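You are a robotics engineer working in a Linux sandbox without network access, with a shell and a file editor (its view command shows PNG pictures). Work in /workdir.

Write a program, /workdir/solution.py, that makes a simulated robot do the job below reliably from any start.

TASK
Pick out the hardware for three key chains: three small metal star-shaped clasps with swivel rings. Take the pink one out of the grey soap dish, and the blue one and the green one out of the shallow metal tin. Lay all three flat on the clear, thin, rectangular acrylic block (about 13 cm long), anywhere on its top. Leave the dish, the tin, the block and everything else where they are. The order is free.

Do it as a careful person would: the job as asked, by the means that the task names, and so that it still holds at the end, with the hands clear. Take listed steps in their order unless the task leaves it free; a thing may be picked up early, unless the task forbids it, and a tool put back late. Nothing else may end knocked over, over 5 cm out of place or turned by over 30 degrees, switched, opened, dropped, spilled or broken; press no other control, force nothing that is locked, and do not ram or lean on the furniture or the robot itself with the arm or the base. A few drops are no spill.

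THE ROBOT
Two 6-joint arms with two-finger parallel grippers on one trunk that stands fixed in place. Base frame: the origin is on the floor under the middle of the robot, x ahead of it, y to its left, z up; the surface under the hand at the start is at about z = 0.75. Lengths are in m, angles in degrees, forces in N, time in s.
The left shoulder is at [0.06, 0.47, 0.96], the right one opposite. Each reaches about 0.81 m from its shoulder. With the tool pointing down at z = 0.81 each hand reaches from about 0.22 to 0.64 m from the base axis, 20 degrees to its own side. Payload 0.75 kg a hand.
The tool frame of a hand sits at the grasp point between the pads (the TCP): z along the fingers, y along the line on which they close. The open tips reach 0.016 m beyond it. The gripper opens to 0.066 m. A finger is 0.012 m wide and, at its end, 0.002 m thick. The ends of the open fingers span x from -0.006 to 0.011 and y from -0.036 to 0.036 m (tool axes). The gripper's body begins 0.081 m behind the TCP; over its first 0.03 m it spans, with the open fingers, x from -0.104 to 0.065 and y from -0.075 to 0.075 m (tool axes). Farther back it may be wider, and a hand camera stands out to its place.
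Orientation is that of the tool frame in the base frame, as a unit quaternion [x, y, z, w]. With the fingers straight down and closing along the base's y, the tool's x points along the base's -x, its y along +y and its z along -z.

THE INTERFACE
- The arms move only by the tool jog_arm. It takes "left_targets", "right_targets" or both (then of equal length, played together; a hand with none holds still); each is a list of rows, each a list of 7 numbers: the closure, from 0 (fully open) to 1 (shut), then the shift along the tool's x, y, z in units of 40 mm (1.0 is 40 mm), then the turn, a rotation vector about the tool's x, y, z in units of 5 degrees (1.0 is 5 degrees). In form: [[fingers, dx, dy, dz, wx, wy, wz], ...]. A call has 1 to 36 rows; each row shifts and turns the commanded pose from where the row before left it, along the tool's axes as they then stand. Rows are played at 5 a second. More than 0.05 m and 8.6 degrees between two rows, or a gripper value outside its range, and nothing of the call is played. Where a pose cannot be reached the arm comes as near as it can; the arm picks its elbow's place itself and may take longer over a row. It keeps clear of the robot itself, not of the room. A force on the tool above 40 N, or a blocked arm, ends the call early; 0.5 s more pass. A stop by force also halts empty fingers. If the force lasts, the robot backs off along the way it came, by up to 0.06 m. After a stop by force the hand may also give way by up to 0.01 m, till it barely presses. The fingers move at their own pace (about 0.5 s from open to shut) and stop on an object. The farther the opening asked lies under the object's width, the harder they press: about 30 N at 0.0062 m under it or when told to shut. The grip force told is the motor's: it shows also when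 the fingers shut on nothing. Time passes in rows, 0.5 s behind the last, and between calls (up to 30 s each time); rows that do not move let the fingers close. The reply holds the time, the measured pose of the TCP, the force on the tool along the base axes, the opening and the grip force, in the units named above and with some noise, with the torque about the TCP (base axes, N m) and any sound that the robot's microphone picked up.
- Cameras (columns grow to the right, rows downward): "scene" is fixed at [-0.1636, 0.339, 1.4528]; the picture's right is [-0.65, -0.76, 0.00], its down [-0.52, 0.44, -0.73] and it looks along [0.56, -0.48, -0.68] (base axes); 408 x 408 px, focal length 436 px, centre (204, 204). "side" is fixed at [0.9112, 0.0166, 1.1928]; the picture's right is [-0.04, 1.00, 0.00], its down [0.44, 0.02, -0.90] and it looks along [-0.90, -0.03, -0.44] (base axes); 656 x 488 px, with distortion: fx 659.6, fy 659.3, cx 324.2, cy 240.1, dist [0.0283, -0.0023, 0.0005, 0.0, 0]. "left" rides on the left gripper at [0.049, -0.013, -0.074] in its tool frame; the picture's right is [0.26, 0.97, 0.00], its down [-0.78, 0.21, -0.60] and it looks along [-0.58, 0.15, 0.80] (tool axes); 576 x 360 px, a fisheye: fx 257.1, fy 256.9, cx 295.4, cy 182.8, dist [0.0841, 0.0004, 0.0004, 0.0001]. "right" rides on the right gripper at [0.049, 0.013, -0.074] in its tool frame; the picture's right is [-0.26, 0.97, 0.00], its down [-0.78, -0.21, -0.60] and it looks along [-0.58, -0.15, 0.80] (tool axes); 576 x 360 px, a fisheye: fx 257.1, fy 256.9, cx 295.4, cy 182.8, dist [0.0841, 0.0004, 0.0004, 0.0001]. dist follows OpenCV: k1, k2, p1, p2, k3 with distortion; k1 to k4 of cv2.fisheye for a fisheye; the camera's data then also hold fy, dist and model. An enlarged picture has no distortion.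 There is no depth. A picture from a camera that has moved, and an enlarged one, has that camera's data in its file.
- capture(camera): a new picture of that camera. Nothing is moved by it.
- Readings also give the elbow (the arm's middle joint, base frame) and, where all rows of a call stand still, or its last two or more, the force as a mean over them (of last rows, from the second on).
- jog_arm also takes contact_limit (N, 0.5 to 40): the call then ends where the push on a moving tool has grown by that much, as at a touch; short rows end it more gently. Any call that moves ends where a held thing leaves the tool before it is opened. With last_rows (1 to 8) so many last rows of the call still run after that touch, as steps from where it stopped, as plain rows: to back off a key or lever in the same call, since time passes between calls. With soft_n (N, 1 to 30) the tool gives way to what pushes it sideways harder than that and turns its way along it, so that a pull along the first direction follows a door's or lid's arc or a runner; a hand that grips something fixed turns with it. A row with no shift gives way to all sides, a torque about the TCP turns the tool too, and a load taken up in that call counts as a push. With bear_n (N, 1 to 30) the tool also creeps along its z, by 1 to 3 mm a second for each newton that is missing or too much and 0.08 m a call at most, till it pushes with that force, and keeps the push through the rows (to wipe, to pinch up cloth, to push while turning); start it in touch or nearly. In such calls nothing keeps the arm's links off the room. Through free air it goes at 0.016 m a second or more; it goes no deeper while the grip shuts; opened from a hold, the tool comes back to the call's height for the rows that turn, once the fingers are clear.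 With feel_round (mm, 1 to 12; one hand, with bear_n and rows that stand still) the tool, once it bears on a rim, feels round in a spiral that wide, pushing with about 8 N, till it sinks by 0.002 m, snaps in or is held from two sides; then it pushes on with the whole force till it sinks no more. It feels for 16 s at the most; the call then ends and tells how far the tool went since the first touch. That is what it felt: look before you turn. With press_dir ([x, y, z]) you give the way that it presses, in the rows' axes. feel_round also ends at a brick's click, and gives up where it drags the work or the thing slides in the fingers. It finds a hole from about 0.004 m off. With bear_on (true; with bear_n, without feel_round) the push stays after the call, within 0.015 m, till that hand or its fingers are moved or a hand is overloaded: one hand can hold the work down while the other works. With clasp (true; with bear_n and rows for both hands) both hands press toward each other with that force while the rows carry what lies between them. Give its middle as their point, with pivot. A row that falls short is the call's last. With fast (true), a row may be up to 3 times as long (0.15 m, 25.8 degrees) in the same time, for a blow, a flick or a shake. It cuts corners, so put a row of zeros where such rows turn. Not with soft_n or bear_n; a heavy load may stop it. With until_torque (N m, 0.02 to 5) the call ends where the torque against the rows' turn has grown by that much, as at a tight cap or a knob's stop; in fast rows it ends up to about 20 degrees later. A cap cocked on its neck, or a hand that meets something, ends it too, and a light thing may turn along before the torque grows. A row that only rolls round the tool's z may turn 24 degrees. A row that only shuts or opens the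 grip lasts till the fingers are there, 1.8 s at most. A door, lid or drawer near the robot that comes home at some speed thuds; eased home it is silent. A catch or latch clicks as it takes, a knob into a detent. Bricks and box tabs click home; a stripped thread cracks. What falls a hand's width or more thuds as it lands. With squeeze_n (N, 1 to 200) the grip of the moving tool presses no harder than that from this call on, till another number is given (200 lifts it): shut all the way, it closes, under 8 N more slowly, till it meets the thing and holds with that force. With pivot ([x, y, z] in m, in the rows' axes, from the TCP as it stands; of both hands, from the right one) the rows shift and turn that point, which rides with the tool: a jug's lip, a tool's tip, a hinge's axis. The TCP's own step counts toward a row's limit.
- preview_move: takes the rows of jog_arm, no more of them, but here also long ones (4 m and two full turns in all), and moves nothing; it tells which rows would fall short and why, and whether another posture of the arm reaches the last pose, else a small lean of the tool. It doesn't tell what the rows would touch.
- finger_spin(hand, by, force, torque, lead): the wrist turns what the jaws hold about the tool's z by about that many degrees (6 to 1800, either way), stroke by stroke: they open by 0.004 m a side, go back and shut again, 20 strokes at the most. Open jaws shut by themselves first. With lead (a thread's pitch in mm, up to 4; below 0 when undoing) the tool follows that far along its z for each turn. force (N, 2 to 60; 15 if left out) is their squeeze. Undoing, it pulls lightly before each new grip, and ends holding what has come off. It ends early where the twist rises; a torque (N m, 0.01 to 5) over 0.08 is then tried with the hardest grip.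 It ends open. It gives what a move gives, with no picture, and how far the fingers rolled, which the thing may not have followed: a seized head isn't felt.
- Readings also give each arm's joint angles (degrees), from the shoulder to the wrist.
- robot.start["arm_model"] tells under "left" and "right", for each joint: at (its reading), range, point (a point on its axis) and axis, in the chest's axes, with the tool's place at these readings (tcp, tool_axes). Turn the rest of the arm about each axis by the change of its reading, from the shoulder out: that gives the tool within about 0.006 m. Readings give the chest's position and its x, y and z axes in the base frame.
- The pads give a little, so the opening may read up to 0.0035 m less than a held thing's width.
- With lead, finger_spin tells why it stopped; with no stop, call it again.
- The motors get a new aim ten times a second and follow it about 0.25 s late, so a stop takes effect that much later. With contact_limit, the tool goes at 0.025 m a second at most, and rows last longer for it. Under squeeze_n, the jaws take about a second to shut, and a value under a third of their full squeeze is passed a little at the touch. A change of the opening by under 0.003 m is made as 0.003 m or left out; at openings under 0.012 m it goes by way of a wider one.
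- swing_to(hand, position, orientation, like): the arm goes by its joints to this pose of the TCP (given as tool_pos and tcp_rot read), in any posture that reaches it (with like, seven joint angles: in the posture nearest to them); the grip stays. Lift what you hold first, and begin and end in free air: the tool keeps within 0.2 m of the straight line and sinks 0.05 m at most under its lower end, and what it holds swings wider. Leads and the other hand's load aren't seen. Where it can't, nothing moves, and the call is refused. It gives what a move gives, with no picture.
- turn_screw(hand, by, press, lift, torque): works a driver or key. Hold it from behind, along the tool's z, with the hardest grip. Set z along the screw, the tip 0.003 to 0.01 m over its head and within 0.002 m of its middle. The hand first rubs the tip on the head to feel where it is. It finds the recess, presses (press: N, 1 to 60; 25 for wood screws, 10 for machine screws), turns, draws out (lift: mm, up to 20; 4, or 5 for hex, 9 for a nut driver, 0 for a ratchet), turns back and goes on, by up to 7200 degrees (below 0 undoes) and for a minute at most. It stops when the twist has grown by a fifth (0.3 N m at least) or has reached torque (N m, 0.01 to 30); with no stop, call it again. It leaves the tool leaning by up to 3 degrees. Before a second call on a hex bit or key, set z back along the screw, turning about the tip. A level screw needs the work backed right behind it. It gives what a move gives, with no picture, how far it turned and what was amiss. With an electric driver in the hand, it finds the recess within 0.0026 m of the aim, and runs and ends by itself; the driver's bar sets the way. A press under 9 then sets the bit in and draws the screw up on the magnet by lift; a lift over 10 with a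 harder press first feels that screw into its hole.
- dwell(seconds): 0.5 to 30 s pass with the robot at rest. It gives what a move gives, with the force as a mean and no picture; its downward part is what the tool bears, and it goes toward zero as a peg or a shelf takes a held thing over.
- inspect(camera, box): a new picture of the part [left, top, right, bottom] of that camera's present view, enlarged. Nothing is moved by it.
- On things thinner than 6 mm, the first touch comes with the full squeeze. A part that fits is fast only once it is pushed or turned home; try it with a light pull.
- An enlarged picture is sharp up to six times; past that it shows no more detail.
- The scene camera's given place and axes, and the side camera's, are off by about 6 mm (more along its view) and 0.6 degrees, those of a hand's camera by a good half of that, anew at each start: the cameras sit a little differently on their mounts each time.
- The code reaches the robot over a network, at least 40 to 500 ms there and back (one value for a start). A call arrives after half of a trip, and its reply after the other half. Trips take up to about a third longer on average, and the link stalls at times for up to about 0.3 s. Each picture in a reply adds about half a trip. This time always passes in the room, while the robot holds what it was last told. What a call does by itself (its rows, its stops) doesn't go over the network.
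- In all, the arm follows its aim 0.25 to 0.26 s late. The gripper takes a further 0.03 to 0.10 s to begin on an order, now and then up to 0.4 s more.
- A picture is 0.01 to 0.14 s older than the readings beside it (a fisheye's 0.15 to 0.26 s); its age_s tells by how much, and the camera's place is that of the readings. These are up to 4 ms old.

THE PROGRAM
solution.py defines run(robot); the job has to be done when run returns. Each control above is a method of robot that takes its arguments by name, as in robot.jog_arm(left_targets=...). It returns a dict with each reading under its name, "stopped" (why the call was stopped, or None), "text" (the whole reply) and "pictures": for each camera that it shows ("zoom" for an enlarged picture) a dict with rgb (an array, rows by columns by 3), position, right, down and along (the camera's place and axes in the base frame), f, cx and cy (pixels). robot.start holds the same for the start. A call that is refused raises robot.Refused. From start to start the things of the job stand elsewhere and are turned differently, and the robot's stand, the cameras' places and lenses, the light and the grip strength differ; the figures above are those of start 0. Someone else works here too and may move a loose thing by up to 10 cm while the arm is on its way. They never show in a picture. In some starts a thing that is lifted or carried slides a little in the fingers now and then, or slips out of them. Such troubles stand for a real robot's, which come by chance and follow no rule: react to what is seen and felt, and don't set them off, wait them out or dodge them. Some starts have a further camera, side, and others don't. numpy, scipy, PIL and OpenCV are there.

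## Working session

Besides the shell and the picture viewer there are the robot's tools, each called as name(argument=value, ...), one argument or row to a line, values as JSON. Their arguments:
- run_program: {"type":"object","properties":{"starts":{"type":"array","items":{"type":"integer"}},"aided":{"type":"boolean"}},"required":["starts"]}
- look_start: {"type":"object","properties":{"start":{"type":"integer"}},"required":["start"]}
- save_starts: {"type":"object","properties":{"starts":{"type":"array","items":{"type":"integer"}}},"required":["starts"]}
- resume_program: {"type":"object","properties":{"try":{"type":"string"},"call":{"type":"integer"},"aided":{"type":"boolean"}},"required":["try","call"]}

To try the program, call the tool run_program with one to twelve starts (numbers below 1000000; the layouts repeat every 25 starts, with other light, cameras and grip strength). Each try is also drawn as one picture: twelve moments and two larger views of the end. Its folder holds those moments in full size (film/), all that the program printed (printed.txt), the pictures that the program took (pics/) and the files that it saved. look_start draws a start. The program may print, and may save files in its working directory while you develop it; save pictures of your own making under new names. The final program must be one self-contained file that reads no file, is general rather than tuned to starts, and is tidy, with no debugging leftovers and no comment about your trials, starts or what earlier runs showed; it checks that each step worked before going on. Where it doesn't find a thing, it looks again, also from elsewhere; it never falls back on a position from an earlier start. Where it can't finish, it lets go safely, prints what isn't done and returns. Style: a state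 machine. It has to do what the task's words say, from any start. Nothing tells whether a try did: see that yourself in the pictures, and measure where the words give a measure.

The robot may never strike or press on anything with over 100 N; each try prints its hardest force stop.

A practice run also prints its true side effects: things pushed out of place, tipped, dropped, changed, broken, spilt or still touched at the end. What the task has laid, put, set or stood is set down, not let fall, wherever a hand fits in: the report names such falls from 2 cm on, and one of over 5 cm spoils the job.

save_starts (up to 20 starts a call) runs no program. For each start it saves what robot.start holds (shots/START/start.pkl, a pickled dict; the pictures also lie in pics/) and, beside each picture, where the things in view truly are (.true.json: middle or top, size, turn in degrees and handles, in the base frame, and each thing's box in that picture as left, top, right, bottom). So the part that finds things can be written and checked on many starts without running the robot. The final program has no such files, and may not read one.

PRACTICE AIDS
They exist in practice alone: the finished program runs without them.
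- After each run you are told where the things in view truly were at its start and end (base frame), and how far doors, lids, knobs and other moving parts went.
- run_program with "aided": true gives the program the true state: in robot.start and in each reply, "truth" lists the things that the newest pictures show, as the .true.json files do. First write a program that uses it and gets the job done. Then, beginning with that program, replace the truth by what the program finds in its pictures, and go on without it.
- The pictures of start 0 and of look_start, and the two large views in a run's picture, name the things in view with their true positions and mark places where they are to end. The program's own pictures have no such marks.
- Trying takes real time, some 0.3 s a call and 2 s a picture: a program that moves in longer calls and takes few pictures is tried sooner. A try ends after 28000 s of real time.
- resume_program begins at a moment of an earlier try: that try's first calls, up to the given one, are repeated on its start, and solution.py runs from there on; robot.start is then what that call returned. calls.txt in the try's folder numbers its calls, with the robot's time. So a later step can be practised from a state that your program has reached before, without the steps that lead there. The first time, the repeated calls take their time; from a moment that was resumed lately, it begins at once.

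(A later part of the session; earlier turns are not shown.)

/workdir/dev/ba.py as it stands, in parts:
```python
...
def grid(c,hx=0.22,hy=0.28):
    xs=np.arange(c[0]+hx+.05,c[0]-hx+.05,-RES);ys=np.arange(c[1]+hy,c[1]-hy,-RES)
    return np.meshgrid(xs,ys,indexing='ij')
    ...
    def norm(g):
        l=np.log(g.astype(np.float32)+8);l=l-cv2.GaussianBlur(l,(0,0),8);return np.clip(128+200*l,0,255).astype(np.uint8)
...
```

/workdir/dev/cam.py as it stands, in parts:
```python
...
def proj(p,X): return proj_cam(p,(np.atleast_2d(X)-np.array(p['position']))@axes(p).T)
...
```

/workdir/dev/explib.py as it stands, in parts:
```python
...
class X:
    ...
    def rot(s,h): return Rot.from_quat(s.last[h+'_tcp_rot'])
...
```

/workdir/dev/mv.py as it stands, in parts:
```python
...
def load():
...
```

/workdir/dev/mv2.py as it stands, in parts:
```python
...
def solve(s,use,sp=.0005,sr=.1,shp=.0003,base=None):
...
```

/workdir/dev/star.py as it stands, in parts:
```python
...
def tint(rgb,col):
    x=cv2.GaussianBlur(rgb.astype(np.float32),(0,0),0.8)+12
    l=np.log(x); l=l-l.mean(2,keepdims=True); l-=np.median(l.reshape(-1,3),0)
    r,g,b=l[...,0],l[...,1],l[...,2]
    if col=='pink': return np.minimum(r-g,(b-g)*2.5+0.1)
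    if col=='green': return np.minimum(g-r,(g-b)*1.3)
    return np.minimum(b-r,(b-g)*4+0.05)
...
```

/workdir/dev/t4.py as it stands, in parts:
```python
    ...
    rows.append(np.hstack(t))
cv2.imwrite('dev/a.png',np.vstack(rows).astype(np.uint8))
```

run_program(
  starts=[0,3],
)

```text
start 0: the program ran to its end; ended at 135 s after 150 calls; force stops 0; side effects: none; picture: runs/006_start0/film.png
truly, at the start (base frame, m): star key clasp middle [0.338, -0.219, 0.761], turned -95.0 degrees; acrylic block top [0.301, -0.06, 0.759], turned -87.0 degrees; star key clasp middle [0.371, 0.146, 0.756], turned -90.0 degrees; star key clasp middle [0.37, 0.196, 0.756], turned -90.0 degrees; green clasp gate middle [0.363, 0.187, 0.756], turned to -0.0 degrees (shut 0.0, open 28.0); green swivel ring middle [0.383, 0.173, 0.756], turned to 0.0 degrees (shut 0.0, open 360.0); blue swivel ring middle [0.377, 0.158, 0.756], turned to -0.0 degrees (shut 0.0, open 360.0); small baking tin middle [0.37, 0.17, 0.757], turned -90.0 degrees; blue clasp gate middle [0.365, 0.151, 0.756], turned to -0.0 degrees (shut 0.0, open 28.0); bottle cap middle [0.562, 0.096, 0.841], turned -43.0 degrees; paper cup middle [0.552, 0.168, 0.806], turned -90.0 degrees; thick paintbrush middle [0.481, -0.033, 0.845], turned 124.0 degrees; soap dish middle [0.34, -0.22, 0.762], turned 0.0 degrees; pink swivel ring middle [0.348, -0.242, 0.761], turned to 2.8 degrees (shut 0.0, open 360.0); thin paintbrush middle [0.485, -0.007, 0.826], turned 154.0 degrees; medium paintbrush middle [0.487, -0.018, 0.832], turned 127.0 degrees
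truly, at the end (base frame, m): star key clasp middle [0.338, -0.219, 0.761], turned -95.0 degrees; acrylic block top [0.301, -0.06, 0.759], turned -87.0 degrees; star key clasp middle [0.371, 0.146, 0.756], turned -90.0 degrees; star key clasp middle [0.37, 0.196, 0.756], turned -90.0 degrees; blue swivel ring middle [0.377, 0.158, 0.756], turned to -0.0 degrees (shut 0.0, open 360.0); green swivel ring middle [0.383, 0.173, 0.756], turned to 0.0 degrees (shut 0.0, open 360.0); blue clasp gate middle [0.365, 0.151, 0.756], turned to -0.0 degrees (shut 0.0, open 28.0); green clasp gate middle [0.363, 0.187, 0.756], turned to -0.0 degrees (shut 0.0, open 28.0); small baking tin middle [0.37, 0.17, 0.757], turned -90.0 degrees; crumpled tissue middle [0.493, 0.061, 0.757]; paper cup middle [0.552, 0.168, 0.806], turned -90.0 degrees; pliers handle middle [0.504, 0.041, 0.754], turned to -0.0 degrees (shut 0.0, open 34.0); clay star bead middle [0.412, -0.013, 0.754], turned -90.0 degrees; pink swivel ring middle [0.348, -0.242, 0.761], turned to 2.8 degrees (shut 0.0, open 360.0); paper rinse cup middle [0.469, -0.009, 0.806], turned -90.0 degrees; bottle cap middle [0.562, 0.096, 0.841], turned -43.0 degrees
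truly, parts that move: green clasp gate turns from 0 (shut) to 28 (open) degrees: -0 at the start, -0 to -0 on the way, -0 at the end; green swivel ring turns from 0 (shut) to 360 (open) degrees: 0 at the start, 0 to 0 on the way, 0 at the end; blue swivel ring turns from 0 (shut) to 360 (open) degrees: -0 at the start, -0 to -0 on the way, -0 at the end; blue clasp gate turns from 0 (shut) to 28 (open) degrees: -0 at the start, -0 to -0 on the way, -0 at the end; pink swivel ring turns from 0 (shut) to 360 (open) degrees: 2.8 at the start, 2.8 to 2.8 on the way, 2.8 at the end; yellow swivel ring turns from -100 (shut) to 100 (open) degrees: -0 at the start, -0 to -0 on the way, -0 at the end; pliers handle turns from 0 (shut) to 34 (open) degrees: -0 at the start, -0 to -0 on the way, -0 at the end

start 3: the program ran to its end; ended at 133 s after 150 calls; force stops 0; side effects: none; picture: runs/006_start3/film.png
truly, at the start (base frame, m): star key clasp middle [0.338, -0.219, 0.761], turned -95.0 degrees; acrylic block top [0.29, -0.023, 0.759], turned 56.0 degrees; star key clasp middle [0.371, 0.146, 0.756], turned -90.0 degrees; star key clasp middle [0.37, 0.196, 0.756], turned -90.0 degrees; green swivel ring middle [0.383, 0.173, 0.756], turned to 0.0 degrees (shut 0.0, open 360.0); blue swivel ring middle [0.377, 0.158, 0.756], turned to -0.0 degrees (shut 0.0, open 360.0); green clasp gate middle [0.363, 0.187, 0.756], turned to -0.0 degrees (shut 0.0, open 28.0); blue clasp gate middle [0.365, 0.151, 0.756], turned to -0.0 degrees (shut 0.0, open 28.0); small baking tin middle [0.37, 0.17, 0.757], turned -90.0 degrees; thick paintbrush middle [0.481, -0.033, 0.845], turned 124.0 degrees; bottle cap middle [0.562, 0.096, 0.841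], turned -43.0 degrees; paper cup middle [0.552, 0.168, 0.806], turned -90.0 degrees; medium paintbrush middle [0.487, -0.018, 0.832], turned 127.0 degrees; thin paintbrush middle [0.485, -0.007, 0.826], turned 154.0 degrees; paper rinse cup middle [0.469, -0.009, 0.806], turned -90.0 degrees; bear key charm middle [0.396, -0.067, 0.754], turned -90.0 degrees
truly, at the end (base frame, m): star key clasp middle [0.338, -0.219, 0.761], turned -95.0 degrees; acrylic block top [0.29, -0.023, 0.759], turned 56.0 degrees; star key clasp middle [0.371, 0.146, 0.756], turned -90.0 degrees; star key clasp middle [0.37, 0.196, 0.756], turned -90.0 degrees; green swivel ring middle [0.383, 0.173, 0.756], turned to 0.0 degrees (shut 0.0, open 360.0); blue swivel ring middle [0.377, 0.158, 0.756], turned to -0.0 degrees (shut 0.0, open 360.0); green clasp gate middle [0.363, 0.187, 0.756], turned to -0.0 degrees (shut 0.0, open 28.0); blue clasp gate middle [0.365, 0.151, 0.756], turned to -0.0 degrees (shut 0.0, open 28.0); small baking tin middle [0.37, 0.17, 0.757], turned -90.0 degrees; crumpled tissue middle [0.493, 0.061, 0.757]; paper cup middle [0.552, 0.168, 0.806], turned -90.0 degrees; jewellery pliers middle [0.521, 0.073, 0.754], turned -90.0 degrees; pliers handle middle [0.504, 0.041, 0.754], turned to -0.0 degrees (shut 0.0, open 34.0); clay star bead middle [0.412, -0.013, 0.754], turned -90.0 degrees; bottle cap middle [0.562, 0.096, 0.841], turned -43.0 degrees; paper rinse cup middle [0.469, -0.009, 0.806], turned -90.0 degrees
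truly, parts that move: green swivel ring turns from 0 (shut) to 360 (open) degrees: 0 at the start, 0 to 0 on the way, 0 at the end; blue swivel ring turns from 0 (shut) to 360 (open) degrees: -0 at the start, -0 to -0 on the way, -0 at the end; green clasp gate turns from 0 (shut) to 28 (open) degrees: -0 at the start, -0 to -0 on the way, -0 at the end; blue clasp gate turns from 0 (shut) to 28 (open) degrees: -0 at the start, -0 to -0 on the way, -0 at the end; pink swivel ring turns from 0 (shut) to 360 (open) degrees: 2.8 at the start, 2.8 to 2.8 on the way, 2.8 at the end; pliers handle turns from 0 (shut) to 34 (open) degrees: -0 at the start, -0 to -0 on the way, -0 at the end
```

```bash
cd /workdir; cat > dev/t5.py <<'E'
import pickle,numpy as np,sys
from scipy.spatial.transform import Rotation as Rot
import matplotlib; matplotlib.use('Agg'); import matplotlib.pyplot as plt
def fk(m,q):
    R=Rot.identity();t=np.zeros(3);A=[];P=[]
    for i in (0,1,3,4,5,6):
        a=np.array(m['axis'][i]);a=a/np.linalg.norm(a);p=np.array(m['point'][i])
        A.append(R.apply(a));P.append(R.apply(p)+t)
        r=Rot.from_rotvec(a*np.radians(q[i]-m['at'][i]));t=t+R.apply(p-r.apply(p));R=R*r
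    tcp=R.apply(m['tcp'])+t
    J=np.array([np.r_[np.cross(a,tcp-p),a] for a,p in zip(A,P)]).T
    return tcp,R*Rot.from_matrix(np.array(m['tool_axes']).T),J
fig,ax=plt.subplots(4,1,figsize=(16,14))
for k,run in enumerate(('runs/006_start0','runs/006_start3')):
    M,ch,out=pickle.load(open(run+'/steps.pkl','rb'));m=M['left']
    E=[];C=[]
    for o in out:
        t,R,J=fk(m,o['q'])
        e=np.r_[o['p']-o['mp'],(Rot.from_quat(o['R'])*Rot.from_quat(o['mR']).inv()).as_rotvec()]
        E.append(np.degrees(np.linalg.solve(J,e)));C.append(np.r_[e[:3]*1000,np.degrees(e[3:])])
    print(np.round(t+ch-o['mp'],4))
    for j in range(6): ax[2*k].plot(np.array(E)[:,j],label=f'j{j}');ax[2*k+1].plot(np.array(C)[:,j],label='x y z rx ry rz'.split()[j])
    ax[2*k].legend(ncol=6);ax[2*k].grid();ax[2*k+1].legend(ncol=6);ax[2*k+1].grid()
plt.tight_layout();plt.savefig('dev/a.png',dpi=80)
E
python3 dev/t5.py
```

```text
Traceback (most recent call last):
  File "/workdir/dev/t5.py", line 3, in <module>
    import matplotlib; matplotlib.use('Agg'); import matplotlib.pyplot as plt
    ^^^^^^^^^^^^^^^^^
ModuleNotFoundError: No module named 'matplotlib'
```

View /workdir/dev/a.png

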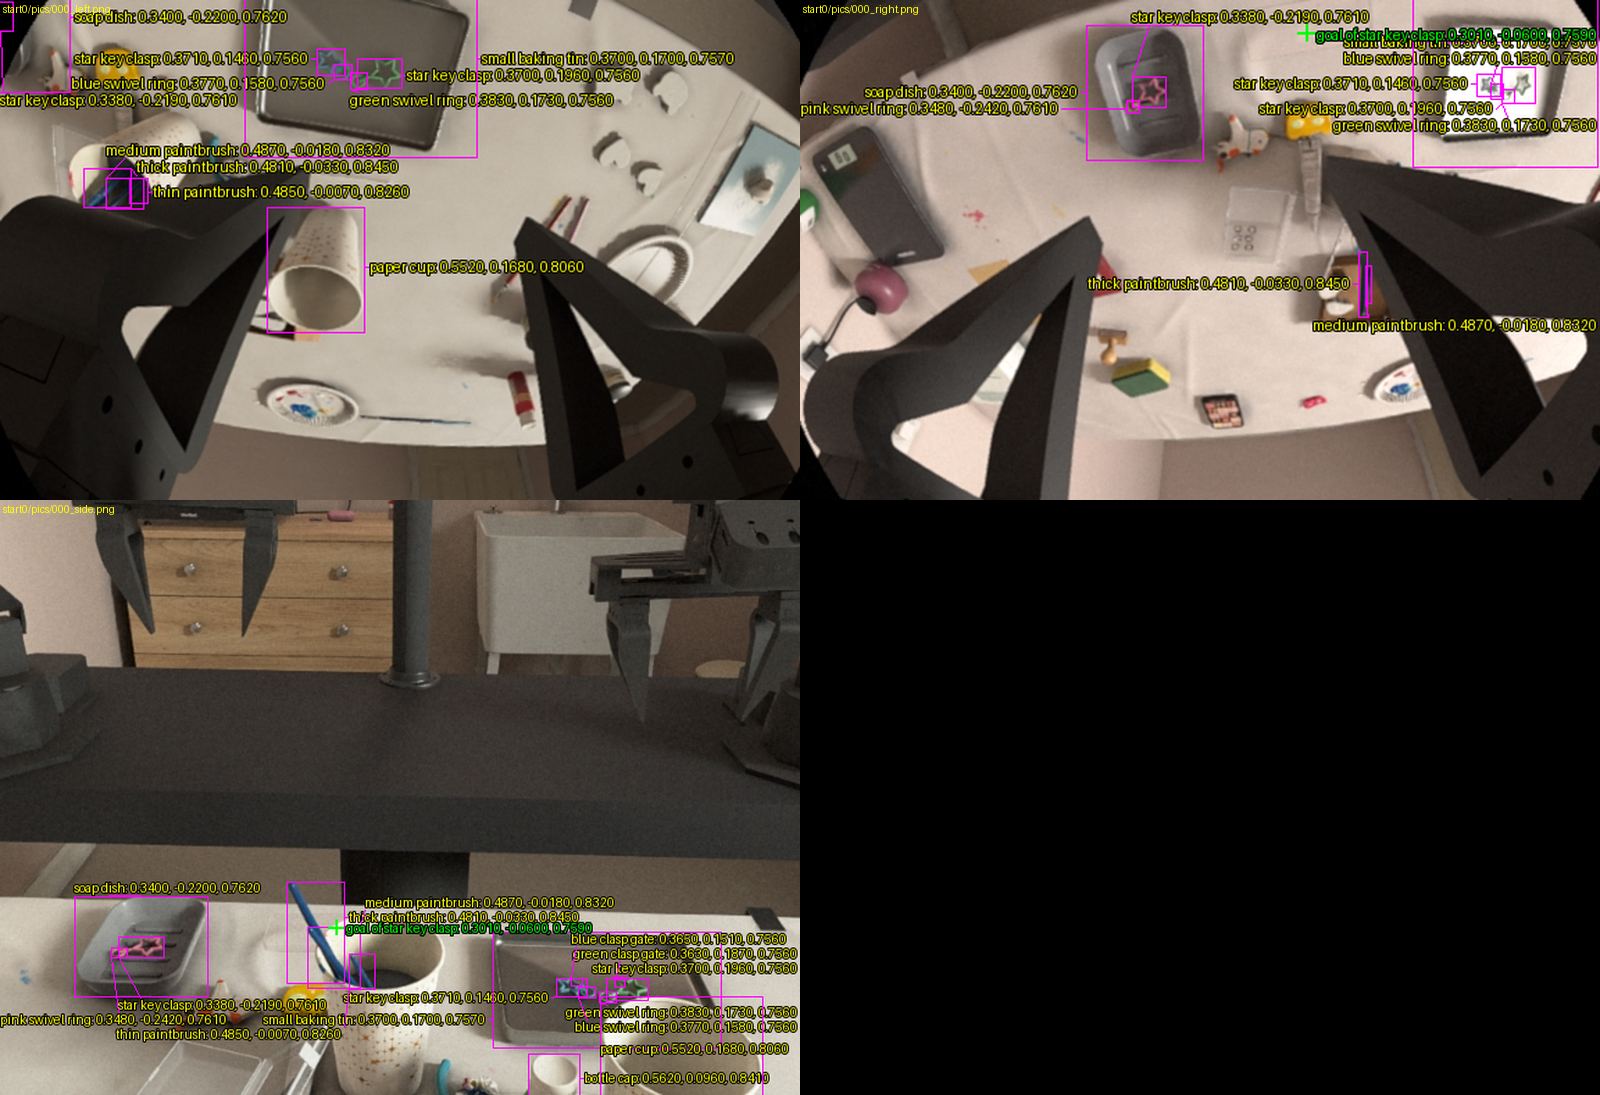

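```bash
cd /workdir; cat > dev/plot.py <<'E'
import numpy as np, cv2
COL=[(0,0,255),(0,160,0),(255,0,0),(0,160,255),(200,0,200),(160,160,0),(0,0,0)]
def plot(Y,labels,w=1300,h=240):
    Y=np.array(Y);im=np.full((h,w,3),255,np.uint8);lo,hi=Y.min(),Y.max();hi+=1e-9
    f=lambda v:int(h-10-(v-lo)/(hi-lo)*(h-25))
    st=10**np.floor(np.log10(hi-lo)); st=st/2 if (hi-lo)/st<4 else st
    for v in np.arange(np.ceil(lo/st)*st,hi,st): cv2.line(im,(0,f(v)),(w,f(v)),(220,220,220));cv2.putText(im,'%.2g'%v,(0,f(v)),0,.4,(0,0,0))
    for j in range(Y.shape[1]):
        cv2.polylines(im,[np.array([(40+i*(w-50)//len(Y),f(v)) for i,v in enumerate(Y[:,j])])],False,COL[j],1,cv2.LINE_AA);cv2.putText(im,labels[j],(60+60*j,12),0,.5,COL[j])
    return im
E
python3 - <<'E'
import re
s=open('/workdir/dev/t5.py').read()
s=s.replace("import matplotlib; matplotlib.use('Agg'); import matplotlib.pyplot as plt","sys.path.insert(0,'dev');from plot import *").replace("fig,ax=plt.subplots(4,1,figsize=(16,14))","ims=[]")
s=s[:s.index("    for j in range(6): ax")]+"    ims+=[plot(E,['j%d'%j for j in range(6)]),plot(C,'x y z rx ry rz'.split())]\ncv2.imwrite('dev/a.png',np.vstack(ims))\n"
open('/workdir/dev/t5.py','w').write(s)
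E
python3 dev/t5.py
```

```text
[ 0.0001 -0.      0.0004]
[-0.0001 -0.0005  0.0001]
```

View /workdir/dev/a.png

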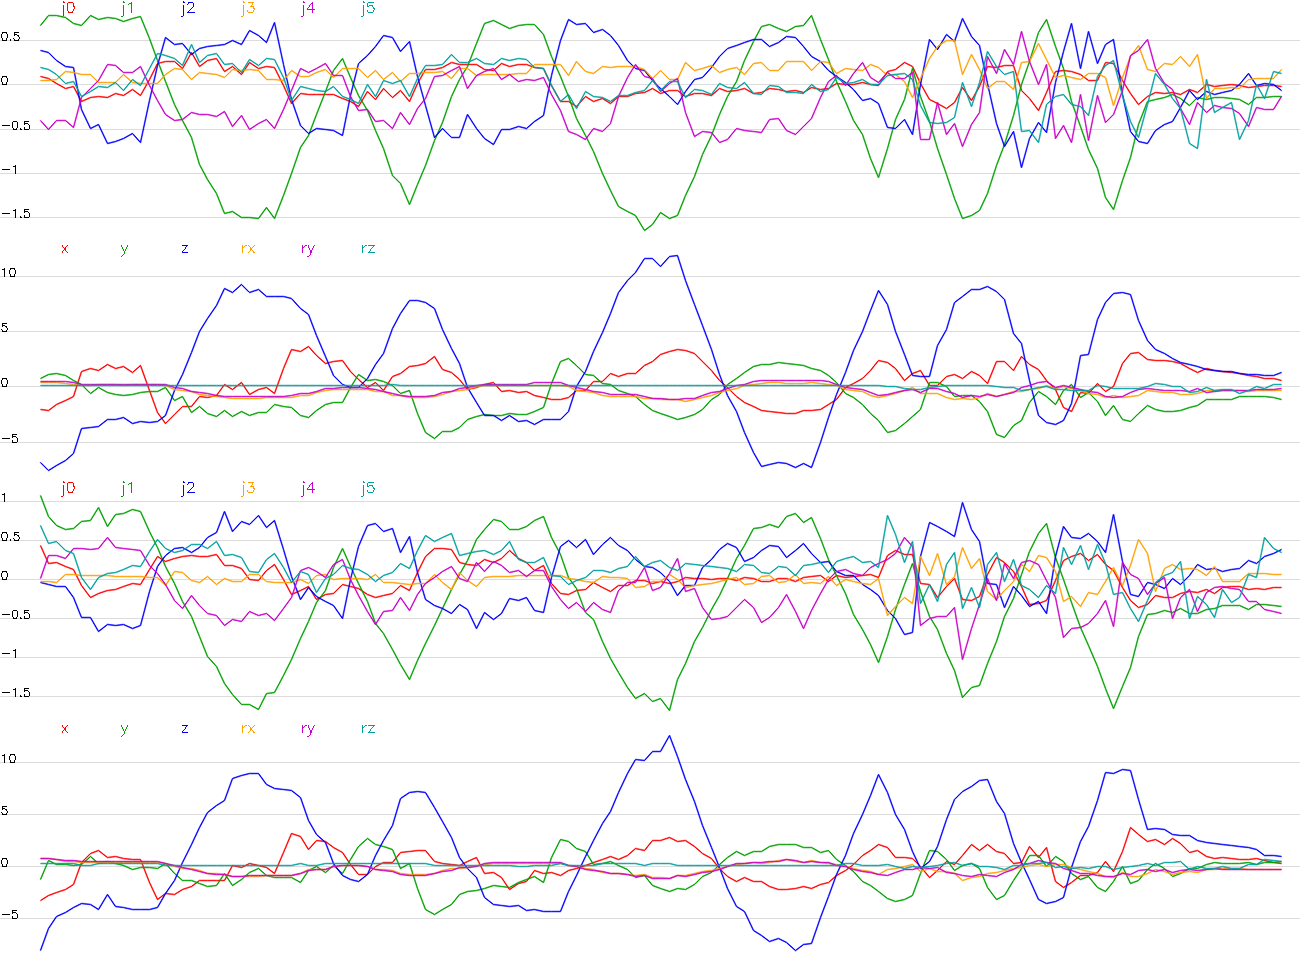

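```bash
cd /workdir; cat > dev/t6.py <<'E'
import sys; sys.path.insert(0,'/workdir/dev')
from mv2 import *
imgs={}
for run in ('runs/005_start3','runs/005_start10','runs/005_start5'):
    L=pickle.load(open(run+'/log.pkl','rb'))
    Z=[r['pictures']['zoom'] for tag,r in L if tag.startswith('zoom_')]
    for s in sets:
        if not s['name'].startswith(run[9:]+' ') or len(s['V'])<7: continue
        x,R,c,m,o,d=solve(s,range(7))
        for j in (4,5,6):
            v=s['V'][j];rgb=[z['rgb'] for z in Z if z['f']==v['p']['f'] and z['cx']==v['p']['cx']][0]
            g=np.mgrid[20:-20:-.1,-17:35:.1]*1e-3
            X=R.apply(np.c_[g[1].ravel(),g[0].ravel(),0*g[0].ravel()])+c
            E=Rot.from_rotvec(x[:3]+d[j,:3]);uv=proj(v['p'],E.inv().apply(X-v['tcp']-d[j,3:])+v['tcp']).astype(np.float32)
            im=cv2.remap(rgb,uv[:,0].reshape(g[0].shape),uv[:,1].reshape(g[0].shape),cv2.INTER_CUBIC)
            imgs.setdefault(s['col'],[]).append(im)
pickle.dump(imgs,open('dev/rect.pkl','wb'))
rows=[]
for col,I in imgs.items():
    a=np.mean(I,0);a=np.clip(a/np.percentile(a,99)*255,0,255).astype(np.uint8)[...,::-1].copy()
    t=np.mean([np.clip(tint(i,col)/.25,0,1) for i in I],0);t=cv2.cvtColor((t*255).astype(np.uint8),cv2.COLOR_GRAY2BGR)
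    for im in(a,t):
        for k in range(-15,36,5): cv2.line(im,(170+k*10,0),(170+k*10,400),(0,255,255) if k==0 else (90,90,0))
        for k in range(-20,21,5): cv2.line(im,(0,200+k*10),(520,200+k*10),(0,255,255) if k==0 else (90,90,0))
    rows.append(np.vstack([a,t]));print(col,len(I))
cv2.imwrite('dev/a.png',np.hstack(rows))
E
python3 dev/t6.py
```

```text
blue 18
green 18
pink 18
```

View /workdir/dev/a.png

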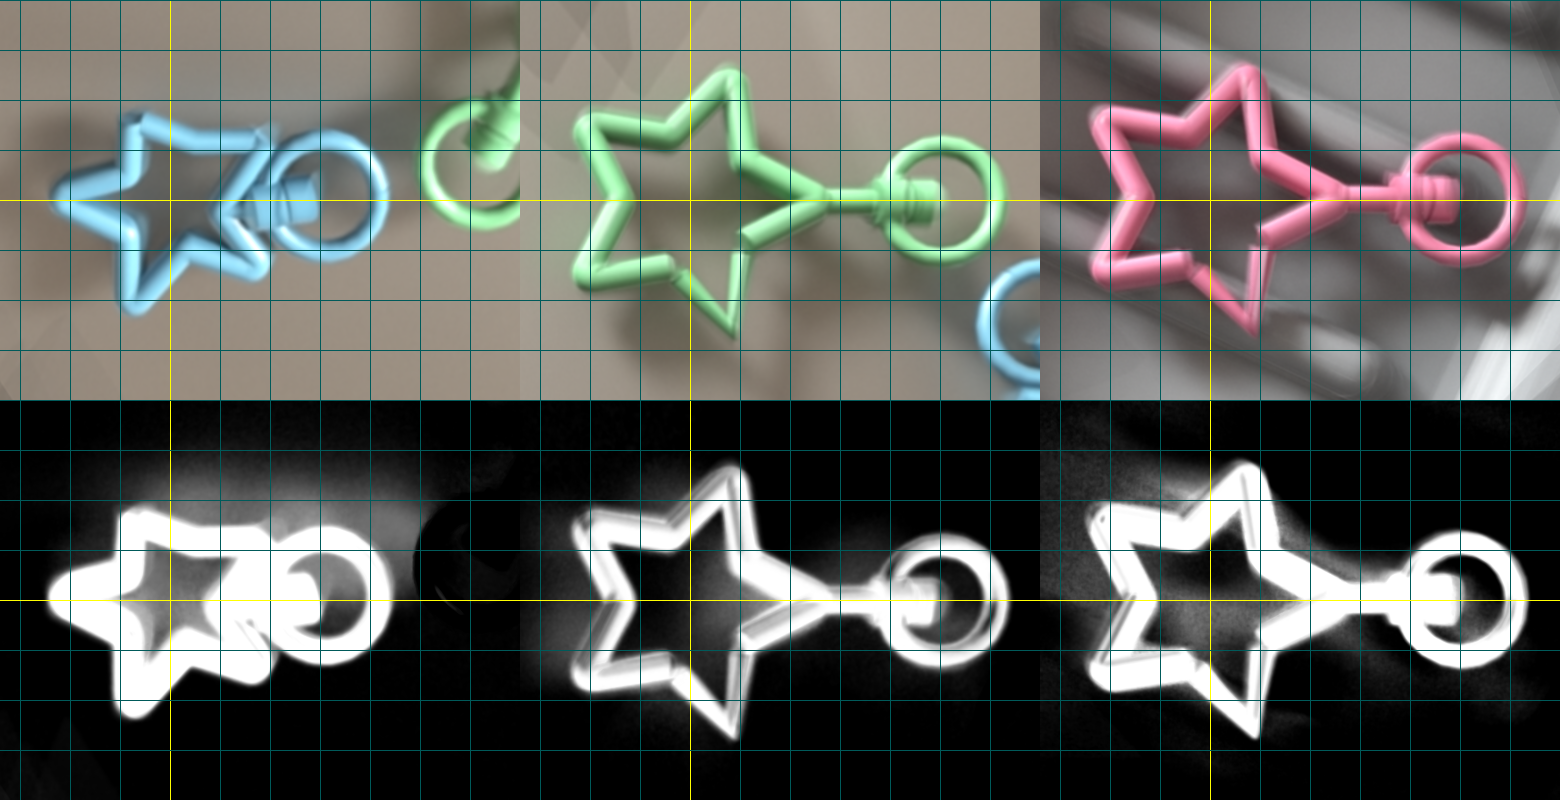

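```bash
mkdir -p /workdir/src; cd /workdir; cat > src/a_head.py <<'E'
"""Lay the pink, blue and green star clasps flat on the clear acrylic block.

The arms are soft and their readings are off by some millimetres and degrees, so each
fine move is steered by the hand's own camera, which is calibrated on the fingertips.
Lengths are in metres and angles in radians unless a name or a comment says otherwise.
"""
from dataclasses import dataclass

import cv2
import numpy as np
from scipy.ndimage import map_coordinates
from scipy.optimize import least_squares
from scipy.spatial.transform import Rotation

MM = 0.001
DEG = np.pi / 180
UP = np.array([0.0, 0.0, 1.0])

TABLE_Z = 0.75
BLOCK_HALF = np.array([62.0, 24.5]) * MM
BLOCK_HEIGHT = 9 * MM
WIRE_RADIUS = 1.3 * MM

FULL_OPENING = 0.066
FINGER_END = np.array([3.2, 0.0, 16.0]) * MM     # midway between the fingers' ends, tool frame
FINGER_HALF_WIDTH = 4.8 * MM
FINGERS_DOWN = Rotation.from_quat([0, 1, 0, 0])


# ---------------------------------------------------------------- geometry

def wrap(angle):
    return (angle + np.pi) % (2 * np.pi) - np.pi


def heading(angle):
    return np.array([np.cos(angle), np.sin(angle), 0.0])


def bearing(vector):
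    return np.arctan2(vector[1], vector[0])


def turned(yaw):
    return Rotation.from_rotvec(yaw * UP)


def tool_yaw(rotation):
    """The turn of a downward tool about the vertical."""
    x, y, z, w = (rotation * FINGERS_DOWN.inv()).as_quat()
    return wrap(2 * np.arctan2(z, w))


def flat(points):
    """Points of the xy plane as points in space."""
    return np.insert(np.asarray(points, float), 2, 0.0, axis=-1)


def sample(image, pixels):
    return map_coordinates(image, [pixels[..., 1], pixels[..., 0]], order=1, mode="nearest")


def blur(image, sigma):
    return cv2.GaussianBlur(image.astype(np.float32), (0, 0), sigma)


@dataclass
class Pose:
    """A frame in space; for a clasp or the block, z is the normal of its flat side."""
    rot: Rotation
    pos: np.ndarray

    def __mul__(self, other):
        return Pose(self.rot * other.rot, self.apply(other.pos))

    def apply(self, points):
        return np.asarray(points) @ self.rot.as_matrix().T + self.pos

    def inv(self):
        return Pose(self.rot.inv(), -self.rot.inv().apply(self.pos))

    @property
    def yaw(self):
        return bearing(self.rot.apply([1, 0, 0]))

    @property
    def face_down(self):
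        return self.rot.apply(UP)[2] < 0


def lying(pos, yaw, face_down=False):
    return Pose(turned(yaw) * Rotation.from_rotvec([np.pi * face_down, 0, 0]), np.array(pos, float))


def camera_pose(picture):
    axes = np.array([picture["right"], picture["down"], picture["along"]], float)
    return Pose(Rotation.from_matrix(axes.T), np.array(picture["position"], float))


class View:
    """A picture and the pose of its camera."""

    def __init__(self, picture, camera):
        self.picture, self.camera, self.rgb = picture, camera, picture["rgb"]
        self.size = np.array(self.rgb.shape[1::-1])

    def project(self, points):
        local = (np.asarray(points) - self.camera.pos) @ self.camera.rot.as_matrix()
        side, depth = local[..., :2], local[..., 2:]
        if self.picture.get("model") == "fisheye":
            radius = np.linalg.norm(side, axis=-1, keepdims=True) + 1e-12
            angle = np.arctan2(radius, depth)
            side = side / radius * angle * np.polyval([*self.picture["dist"][::-1], 1], angle ** 2)
        else:
            side = side / np.maximum(depth, 1e-6)
        focal = [self.picture["f"], self.picture.get("fy", self.picture["f"])]
        return side * focal + [self.picture["cx"], self.picture["cy"]]

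    def shows(self, pixels):
        return np.all((pixels >= 0) & (pixels <= self.size - 1), axis=-1)

    def pixels_per_metre(self, point):
        return self.picture["f"] / np.linalg.norm(point - self.camera.pos)

    def plan_pixels(self, plane, half, step):
        """Pixels of a square grid about a plane's origin; columns follow its x, rows its y."""
        ticks = np.arange(-round(half / step), round(half / step) + 1) * step
        return self.project(plane.apply(flat(np.stack(np.meshgrid(ticks, ticks), -1)))).astype(np.float32)


# ---------------------------------------------------------------- fingertips

def finger_edges(opening):
    """Points on the fingers' outline as the hand camera sees it, with its direction and side."""
    points, directions, sides = [], [], []
    for side in (-1, 1):
        middle = FINGER_END + [0, side * (opening / 2 - 0.2 * MM), 0]
        near, far = middle + [FINGER_HALF_WIDTH, 0, 0], middle - [FINGER_HALF_WIDTH, 0, 0]
        outer = near + [0, side * 2.5 * MM, 0]
        for a, b in ((far + np.array([-4.3, side * 1.2, -12]) * MM, far), (far, near),
                     (outer, outer + np.array([2.4, side * 5.1, -12]) * MM)):
            for share in np.linspace(0.12, 0.88, 8):
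                points.append(a + (b - a) * share)
                directions.append(b - a)
                sides.append(side)
    return np.array(points), np.array(directions), np.array(sides)


def fit_fingers(view, opening):
    """How far the fingers seem shifted in a view given in the tool frame, and the misfit in pixels."""
    light = np.log(blur(view.rgb.mean(2), 0.7) + 20)
    points, directions, sides = finger_edges(opening)
    along = view.project(points + 1e-3 * directions) - view.project(points)
    outward = along[:, ::-1] * [1, -1] * (sides / np.linalg.norm(along, axis=1))[:, None]
    shifts = np.mgrid[-9:9.1:0.5, -9:9.1:0.5, -9:9.1:1.5].reshape(3, -1).T * MM
    pixels = view.project(points + shifts[:, None])
    contrast = sample(light, pixels + 3 * outward) - sample(light, pixels - 3 * outward)
    shift = shifts[np.clip(contrast, -0.5, 0.5).mean(1).argmax()]
    for reach in (6, 4, 3):
        pixels, steps = view.project(points + shift), np.arange(-reach, reach, 0.25)
        profiles = sample(light, pixels[:, None] + outward[:, None] * steps[:, None])
        edges = pixels + outward * steps[np.gradient(profiles, axis=1).argmax(1), None]
        fit = least_squares(lambda s: ((view.project(points + s) - edges) * outward).sum(1),
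                            shift, loss="cauchy", x_scale=MM)
        shift = fit.x
    return shift, np.median(np.abs(fit.fun))

E
cat > src/b_clasp.py <<'E'

# ---------------------------------------------------------------- clasps

class Shape:
    """The outline of a clasp (given in mm), with the star's middle at the origin and the ring toward +x.

    It is gripped between one tip of the star and the notch opposite, clear of gate and ring.
    """
    STEP = 0.25 * MM
    HALF = 35 * MM

    def __init__(self, frame, gate, barrel, ring, grip_at, grip_degrees, grip_width):
        circle = [ring + 5.6 * heading(a)[:2] for a in np.linspace(0, 2 * np.pi, 25)]
        ticks = np.arange(-140, 141) * self.STEP
        grid = np.stack(np.meshgrid(ticks, ticks), -1)
        gap = np.full(grid.shape[:2], np.inf)
        for line, radius in ((frame, 1.25), (gate, 1.0), (barrel, 2.1), (circle, 0.95)):
            line = np.array(line, float) * MM
            for a, b in zip(line, line[1:]):
                share = np.clip((grid - a) @ (b - a) / ((b - a) @ (b - a)), 0, 1)
                gap = np.minimum(gap, np.linalg.norm(grid - a - share[..., None] * (b - a), axis=-1) - radius * MM)
        self.mask = np.clip(0.5 - gap / self.STEP, 0, 1).astype(np.float32)
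        near = (gap < 2 * MM)[::2, ::2]
        self.points = flat(grid[::2, ::2][near])
        self.cover = blur(self.mask, 2.4)[::2, ::2][near]
        self.hull = flat(cv2.convexHull(grid[gap < 0].astype(np.float32))[:, 0])
        self.grip = lying(flat(grip_at) * MM, grip_degrees * DEG)
        self.grip_width = grip_width * MM


def star_corner(index):
    return (6.8 if index % 2 else 13.1) * heading(36 * DEG * index)[:2]


LARGE = Shape(frame=[star_corner(i) for i in range(-1, 8)] + [star_corner(i) for i in range(6, -1, -1)] + [(20, 0)],
              gate=[star_corner(i) for i in (7, 8, 9)], barrel=[(20.5, 0), (23, 0)], ring=(25.1, 0),
              grip_at=(-1.5, -1.1), grip_degrees=36, grip_width=24.9)
SMALL = Shape(frame=[(-3.3, 7.7), (-3.9, 2.4), (-10.8, 0.4), (-3.9, -2.6), (-3.6, -10.2), (1.6, -4.8),
                     (8.8, -6.8), (5.5, -1.0), (9.2, 5.8)],
              gate=[(9.2, 6.0), (2.5, 5.9), (-2.5, 7.7)], barrel=[(9, -0.6), (12.8, 0)], ring=(15.5, 0.4),
              grip_at=(0, 0), grip_degrees=105, grip_width=19.0)
SHAPES = {"pink": LARGE, "blue": SMALL, "green": LARGE}


def tint(rgb, colour):
    """How much more of a colour each pixel has than the picture's bright background."""
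    light = np.log(blur(rgb, 0.8) + 20)
    hue, level = light - light.mean(2, keepdims=True), light.mean(2)
    red, green, blue = np.moveaxis(hue - np.median(hue[level >= np.median(level)], axis=0), 2, 0)
    if colour == "pink":
        return np.minimum(red - green, 2.5 * (blue - green) + 0.1)
    if colour == "green":
        return np.minimum(green - red, 1.3 * (green - blue))
    return np.minimum(blue - red, 4 * (blue - green) + 0.05)


def fit_clasp(view, colouring, shape, guess, tilt_play=2 * DEG):
    """Refine a clasp's pose on a tint picture. Gives the pose and the likeness, 1 at best."""
    ray = guess.pos - view.camera.pos
    ray /= np.linalg.norm(ray)
    scale = view.pixels_per_metre(guess.pos)

    def pose(x):
        return Pose(Rotation.from_rotvec(x[3:6]) * guess.rot, guess.pos + x[:3])

    x = np.array([0, 0, 0, 0, 0, 0, 1.0, 0])
    for softness in (1.0 * MM, 0.5 * MM):
        values = sample(colouring, view.project(pose(x).apply(shape.points)))
        level = max(np.percentile(values[shape.cover > 0.8], 70), 0.1)
        wire = blur(np.clip((colouring / level - 0.25) / 0.5, 0, 1), softness * scale)

        def misfit(x):
            seen = sample(wire, view.project(pose(x).apply(shape.points)))
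            return np.r_[seen - x[6] * shape.cover - x[7], x[3:5] / tilt_play, x[:3] @ ray / 0.02]

        x = least_squares(misfit, x, x_scale=[MM] * 3 + [0.05] * 5, max_nfev=20, ftol=1e-4).x
    seen = sample(wire, view.project(pose(x).apply(shape.points)))
    return pose(x), np.corrcoef(seen, shape.cover)[0, 1] if seen.std() > 0.05 else 0.0


def find_clasp(view, colour, near, reach):
    """The best match for a clasp lying within reach of a point, either side up, and its likeness."""
    shape, colouring, step = SHAPES[colour], tint(view.rgb, colour), 0.75 * MM
    pixels = view.plan_pixels(lying(near, 0), reach + Shape.HALF, step)
    plan = cv2.remap(np.clip(colouring / 0.3, 0, 1), pixels, None, cv2.INTER_LINEAR)
    plan = blur(plan, 1) - blur(plan, 4)
    mask, side = blur(shape.mask, 3), 2 * round(Shape.HALF / step) + 1
    matches = []
    for face_down in (False, True):
        for yaw in np.arange(0, 360, 8) * DEG:
            warp = lying(near, yaw, face_down).rot.as_matrix()[:2, :2] * Shape.STEP / step
            template = cv2.warpAffine(mask, np.c_[warp, side // 2 - warp @ [len(mask) // 2] * 2], (side, side)) \
                if False else cv2.warpAffine(mask, np.c_[warp, side // 2 - warp.sum(1) * (len(mask) // 2)], (side, side))
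            _, score, _, spot = cv2.minMaxLoc(cv2.matchTemplate(plan, template, cv2.TM_CCORR))
            matches.append((score, lying(near + flat(np.array(spot) + side // 2 - len(plan) // 2) * step, yaw, face_down)))
    tried = []
    for _, guess in sorted(matches, key=lambda match: -match[0]):
        if len(tried) < 4 and all(np.linalg.norm(guess.pos - other.pos) > 5 * MM
                                  or (guess.rot * other.rot.inv()).magnitude() > 20 * DEG for other in tried):
            tried.append(guess)
    return max((fit_clasp(view, colouring, shape, guess) for guess in tried), key=lambda fit: fit[1])

E
python3 - <<'E'
s=open('/workdir/src/b_clasp.py').read()
a=s.index("            template = cv2.warpAffine(mask, np.c_[warp, side // 2 - warp @"); b=s.index("            _, score")
s=s[:a]+"            template = cv2.warpAffine(mask, np.c_[warp, side // 2 - warp.sum(1) * (len(mask) // 2)], (side, side))\n"+s[b:]
open('/workdir/src/b_clasp.py','w').write(s)
E
cat > dev/t7.py <<'E'
import pickle,time,sys
exec(open('src/a_head.py').read()+open('src/b_clasp.py').read())
for run in ('runs/005_start3','runs/005_start10'):
    L=pickle.load(open(run+'/log.pkl','rb'));st=L[0][1]
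    T=sorted([t['centre'] for t in st['truth'] if t['name']=='star key clasp'],key=lambda c:c[1]);TR=dict(pink=T[0],blue=T[1],green=T[2])
    for h in('left','right'):
        mount=Pose(Rotation.from_quat(st[h+'_tcp_rot']),np.array(st[h+'_tool_pos'])).inv()*camera_pose(st['pictures'][h])
        Z=[r['pictures']['zoom'] for tag,r in L if tag=='zoom_'+h]
        t=time.time();print(fit_fingers(View(Z[0],mount),.0659),time.time()-t)
        for j,p in enumerate(Z[1:15]):
            out=[]
            for col in('pink','blue','green'):
                t=time.time();near=np.array(TR[col if (col=='pink')==(h=='right') else ('pink' if h=='right' else 'blue')])
                P,s=find_clasp(View(p,camera_pose(p)),col,near,.05)
                out.append(f'{col} {s:.2f} {np.round((P.pos-near)*1000).astype(int)} {P.yaw/DEG:.0f} {int(P.face_down)}' if s>.5 else f'{col} {s:.2f}')
            print(h,j,' | '.join(out),round(time.time()-t,2))
E
python3 dev/t7.py
```

```text
(array([ 0.00090388, -0.00361185, -0.00419402]), np.float64(0.26960823306239545)) 0.1871042251586914
left 0 pink 0.00 | blue 0.98 [-3 -9  4] 58 0 | green 0.97 [ 0 -9  1] -61 0 0.27
left 1 pink 0.00 | blue 0.97 [-4 -9  5] 57 0 | green 0.93 [-1 -9  2] -61 0 0.24
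left 2 pink 0.00 | blue 0.96 [-2 -9  3] 58 0 | green 0.95 [ 1 -9  1] -61 0 0.22
left 3 pink 0.00 | blue 0.96 [ -3 -10   4] 58 0 | green 0.91 [  0 -10   2] -61 0 0.27
left 4 pink 0.00 | blue 0.95 [-3 -8  4] 58 0 | green 0.90 [ 0 -8  2] -61 0 0.28
left 5 pink 0.06 | blue 0.97 [-3 -7  4] 58 0 | green 0.96 [ 0 -7  2] -61 0 0.23
left 6 pink 0.19 | blue 0.97 [-3 -6  4] 58 0 | green 0.96 [ 0 -6  2] -61 0 0.24
left 7 pink 0.00 | blue 0.95 [-5 -5  4] 57 0 | green 0.89 [-3 -5  3] -61 0 0.26
left 8 pink 0.00 | blue 0.93 [-5 -5  2] 57 0 | green 0.87 [-3 -2  5] -62 0 0.28
left 9 pink 0.00 | blue 0.96 [-6 -6  5] 57 0 | green 0.92 [-2 -6  2] -61 0 0.25
left 10 pink 0.00 | blue 0.91 [-5 -6  4] 57 0 | green 0.75 [-3 -5  4] -61 0 0.31
left 11 pink 0.00 | blue 0.90 [-6 -5  4] 56 0 | green 0.82 [-4 -3  4] -61 0 0.25
left 12 pink 0.00 | blue 0.93 [-5 -3  4] 57 0 | green 0.90 [-3 -3  3] -61 0 0.26
left 13 pink 0.00 | blue 0.91 [-6 -3  3] 56 0 | green 0.85 [-3 -2  3] -61 0 0.24
(array([ 0.00190504,  0.0001853 , -0.00304438]), np.float64(0.2575682058104397)) 0.15727472305297852
right 0 pink 0.96 [ 6 -3  4] -57 0 | blue 0.00 | green 0.00 0.24
right 1 pink 0.96 [12 -2  7] -58 0 | blue 0.00 | green 0.00 0.25
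right 2 pink 0.96 [ 0 -6 -1] -57 0 | blue 0.28 | green 0.00 0.24
right 3 pink 0.94 [6 3 6] -57 0 | blue 0.00 | green 0.00 0.22
right 4 pink 0.93 [1 4 4] -56 0 | blue 0.00 | green 0.00 0.26
right 5 pink 0.97 [ 1 -2  2] -57 0 | blue 0.00 | green 0.00 0.26
right 6 pink 0.96 [ 0 -1  2] -56 0 | blue 0.00 | green 0.00 0.3
right 7 pink 0.96 [ 3 -9 -3] -57 0 | blue 0.28 | green 0.00 0.27
right 8 pink 0.94 [ 6 -2  2] -57 0 | blue 0.00 | green 0.00 0.29
right 9 pink 0.95 [  0 -15  -7] -58 0 | blue 0.17 | green 0.00 0.23
right 10 pink 0.95 [-4 -8 -5] -58 0 | blue 0.08 | green 0.00 0.24
right 11 pink 0.93 [-6 -2 -2] -57 0 | blue 0.15 | green 0.00 0.23
right 12 pink 0.96 [ 0 -4 -1] -57 0 | blue 0.00 | green 0.00 0.2
right 13 pink 0.95 [-2 -2 -1] -57 0 | blue 0.00 | green 0.00 0.27
(array([ 0.00346559, -0.00116744, -0.0057564 ]), np.float64(0.20578074307223915)) 0.1123969554901123
left 0 pink 0.00 | blue 0.97 [-2  7  3] 56 0 | green 0.96 [3 7 4] -63 0 0.21
left 1 pink 0.00 | blue 0.95 [-5  6  0] 55 0 | green 0.91 [ 0  6 -1] -63 0 0.22
left 2 pink 0.00 | blue 0.96 [1 6 6] 56 0 | green 0.95 [5 6 7] -63 0 0.2
left 3 pink 0.00 | blue 0.95 [-1  4  4] 55 0 | green 0.91 [4 4 4] -63 0 0.23
left 4 pink 0.00 | blue 0.95 [-3  1  3] 55 0 | green 0.90 [2 1 4] -64 0 0.2
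left 5 pink 0.11 | blue 0.96 [-3  3  3] 55 0 | green 0.95 [1 3 4] -63 0 0.23
left 6 pink 0.08 | blue 0.96 [-4  2  3] 55 0 | green 0.94 [0 2 4] -64 0 0.2
left 7 pink 0.00 | blue 0.90 [-4  8 -4] 54 0 | green 0.75 [ 0  9 -2] -63 0 0.27
left 8 pink 0.17 | blue 0.89 [-7  9 -8] 55 0 | green 0.66 [-2 12 -2] -63 0 0.34
left 9 pink 0.00 | blue 0.93 [-2  8  0] 55 0 | green 0.87 [3 8 0] -64 0 0.2
left 10 pink 0.00 | blue 0.88 [-7  5 -8] 54 0 | green 0.68 [-2  6 -7] -63 0 0.28
left 11 pink 0.00 | blue 0.85 [-7  3 -5] 53 0 | green 0.70 [-2  4 -4] -64 0 0.28
left 12 pink 0.20 | blue 0.88 [-5  6 -2] 54 0 | green 0.77 [-1  6  0] -63 0 0.23
left 13 pink 0.24 | blue 0.85 [-6  3 -2] 53 0 | green 0.77 [-2  4  0] -63 0 0.24
(array([ 3.60032879e-03,  2.41348619e-05, -2.31243196e-04]), np.float64(0.42979012625134033)) 0.09401655197143555
right 0 pink 0.95 [-7 12  1] -65 0 | blue 0.00 | green 0.00 0.22
right 1 pink 0.95 [-8 13 -2] -65 0 | blue 0.00 | green 0.00 0.22
right 2 pink 0.95 [-5 12  3] -65 0 | blue 0.00 | green 0.00 0.23
right 3 pink 0.92 [-8 12  1] -65 0 | blue 0.00 | green 0.00 0.24
right 4 pink 0.91 [-7  8  1] -66 0 | blue 0.00 | green 0.00 0.23
right 5 pink 0.95 [-6  8  0] -65 0 | blue 0.00 | green 0.00 0.27
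right 6 pink 0.94 [-6  6  0] -65 0 | blue 0.00 | green 0.00 0.27
right 7 pink 0.96 [-1  7  4] -66 0 | blue 0.00 | green 0.00 0.28
right 8 pink 0.93 [-3  8  2] -66 0 | blue 0.00 | green 0.00 0.27
right 9 pink 0.94 [1 7 4] -65 0 | blue 0.00 | green 0.00 0.3
right 10 pink 0.95 [1 6 8] -66 0 | blue 0.00 | green 0.00 0.27
right 11 pink 0.94 [0 2 5] -67 0 | blue 0.00 | green 0.00 0.25
right 12 pink 0.95 [-2  4  2] -66 0 | blue 0.00 | green 0.00 0.26
right 13 pink 0.95 [-1  2  2] -66 0 | blue 0.00 | green 0.00 0.24
```

```bash
cd /workdir; cat > dev/t8.py <<'E'
import pickle,time,sys
exec(open('src/a_head.py').read()+open('src/b_clasp.py').read())
L=pickle.load(open('runs/005_start10/log.pkl','rb'))
Z=[r['pictures']['zoom'] for tag,r in L if tag=='zoom_left']
ims=[]
for j in (1,9,11):
    p=Z[j];t=tint(p['rgb'],'green')
    ims.append(np.vstack([cv2.resize(p['rgb'][...,::-1],(480,480)),cv2.resize(cv2.cvtColor((np.clip(t/.4,0,1)*255).astype(np.uint8),cv2.COLOR_GRAY2BGR),(480,480))]))
cv2.imwrite('dev/a.png',np.hstack(ims))
E
python3 dev/t8.py
```

```text
(no output)
```

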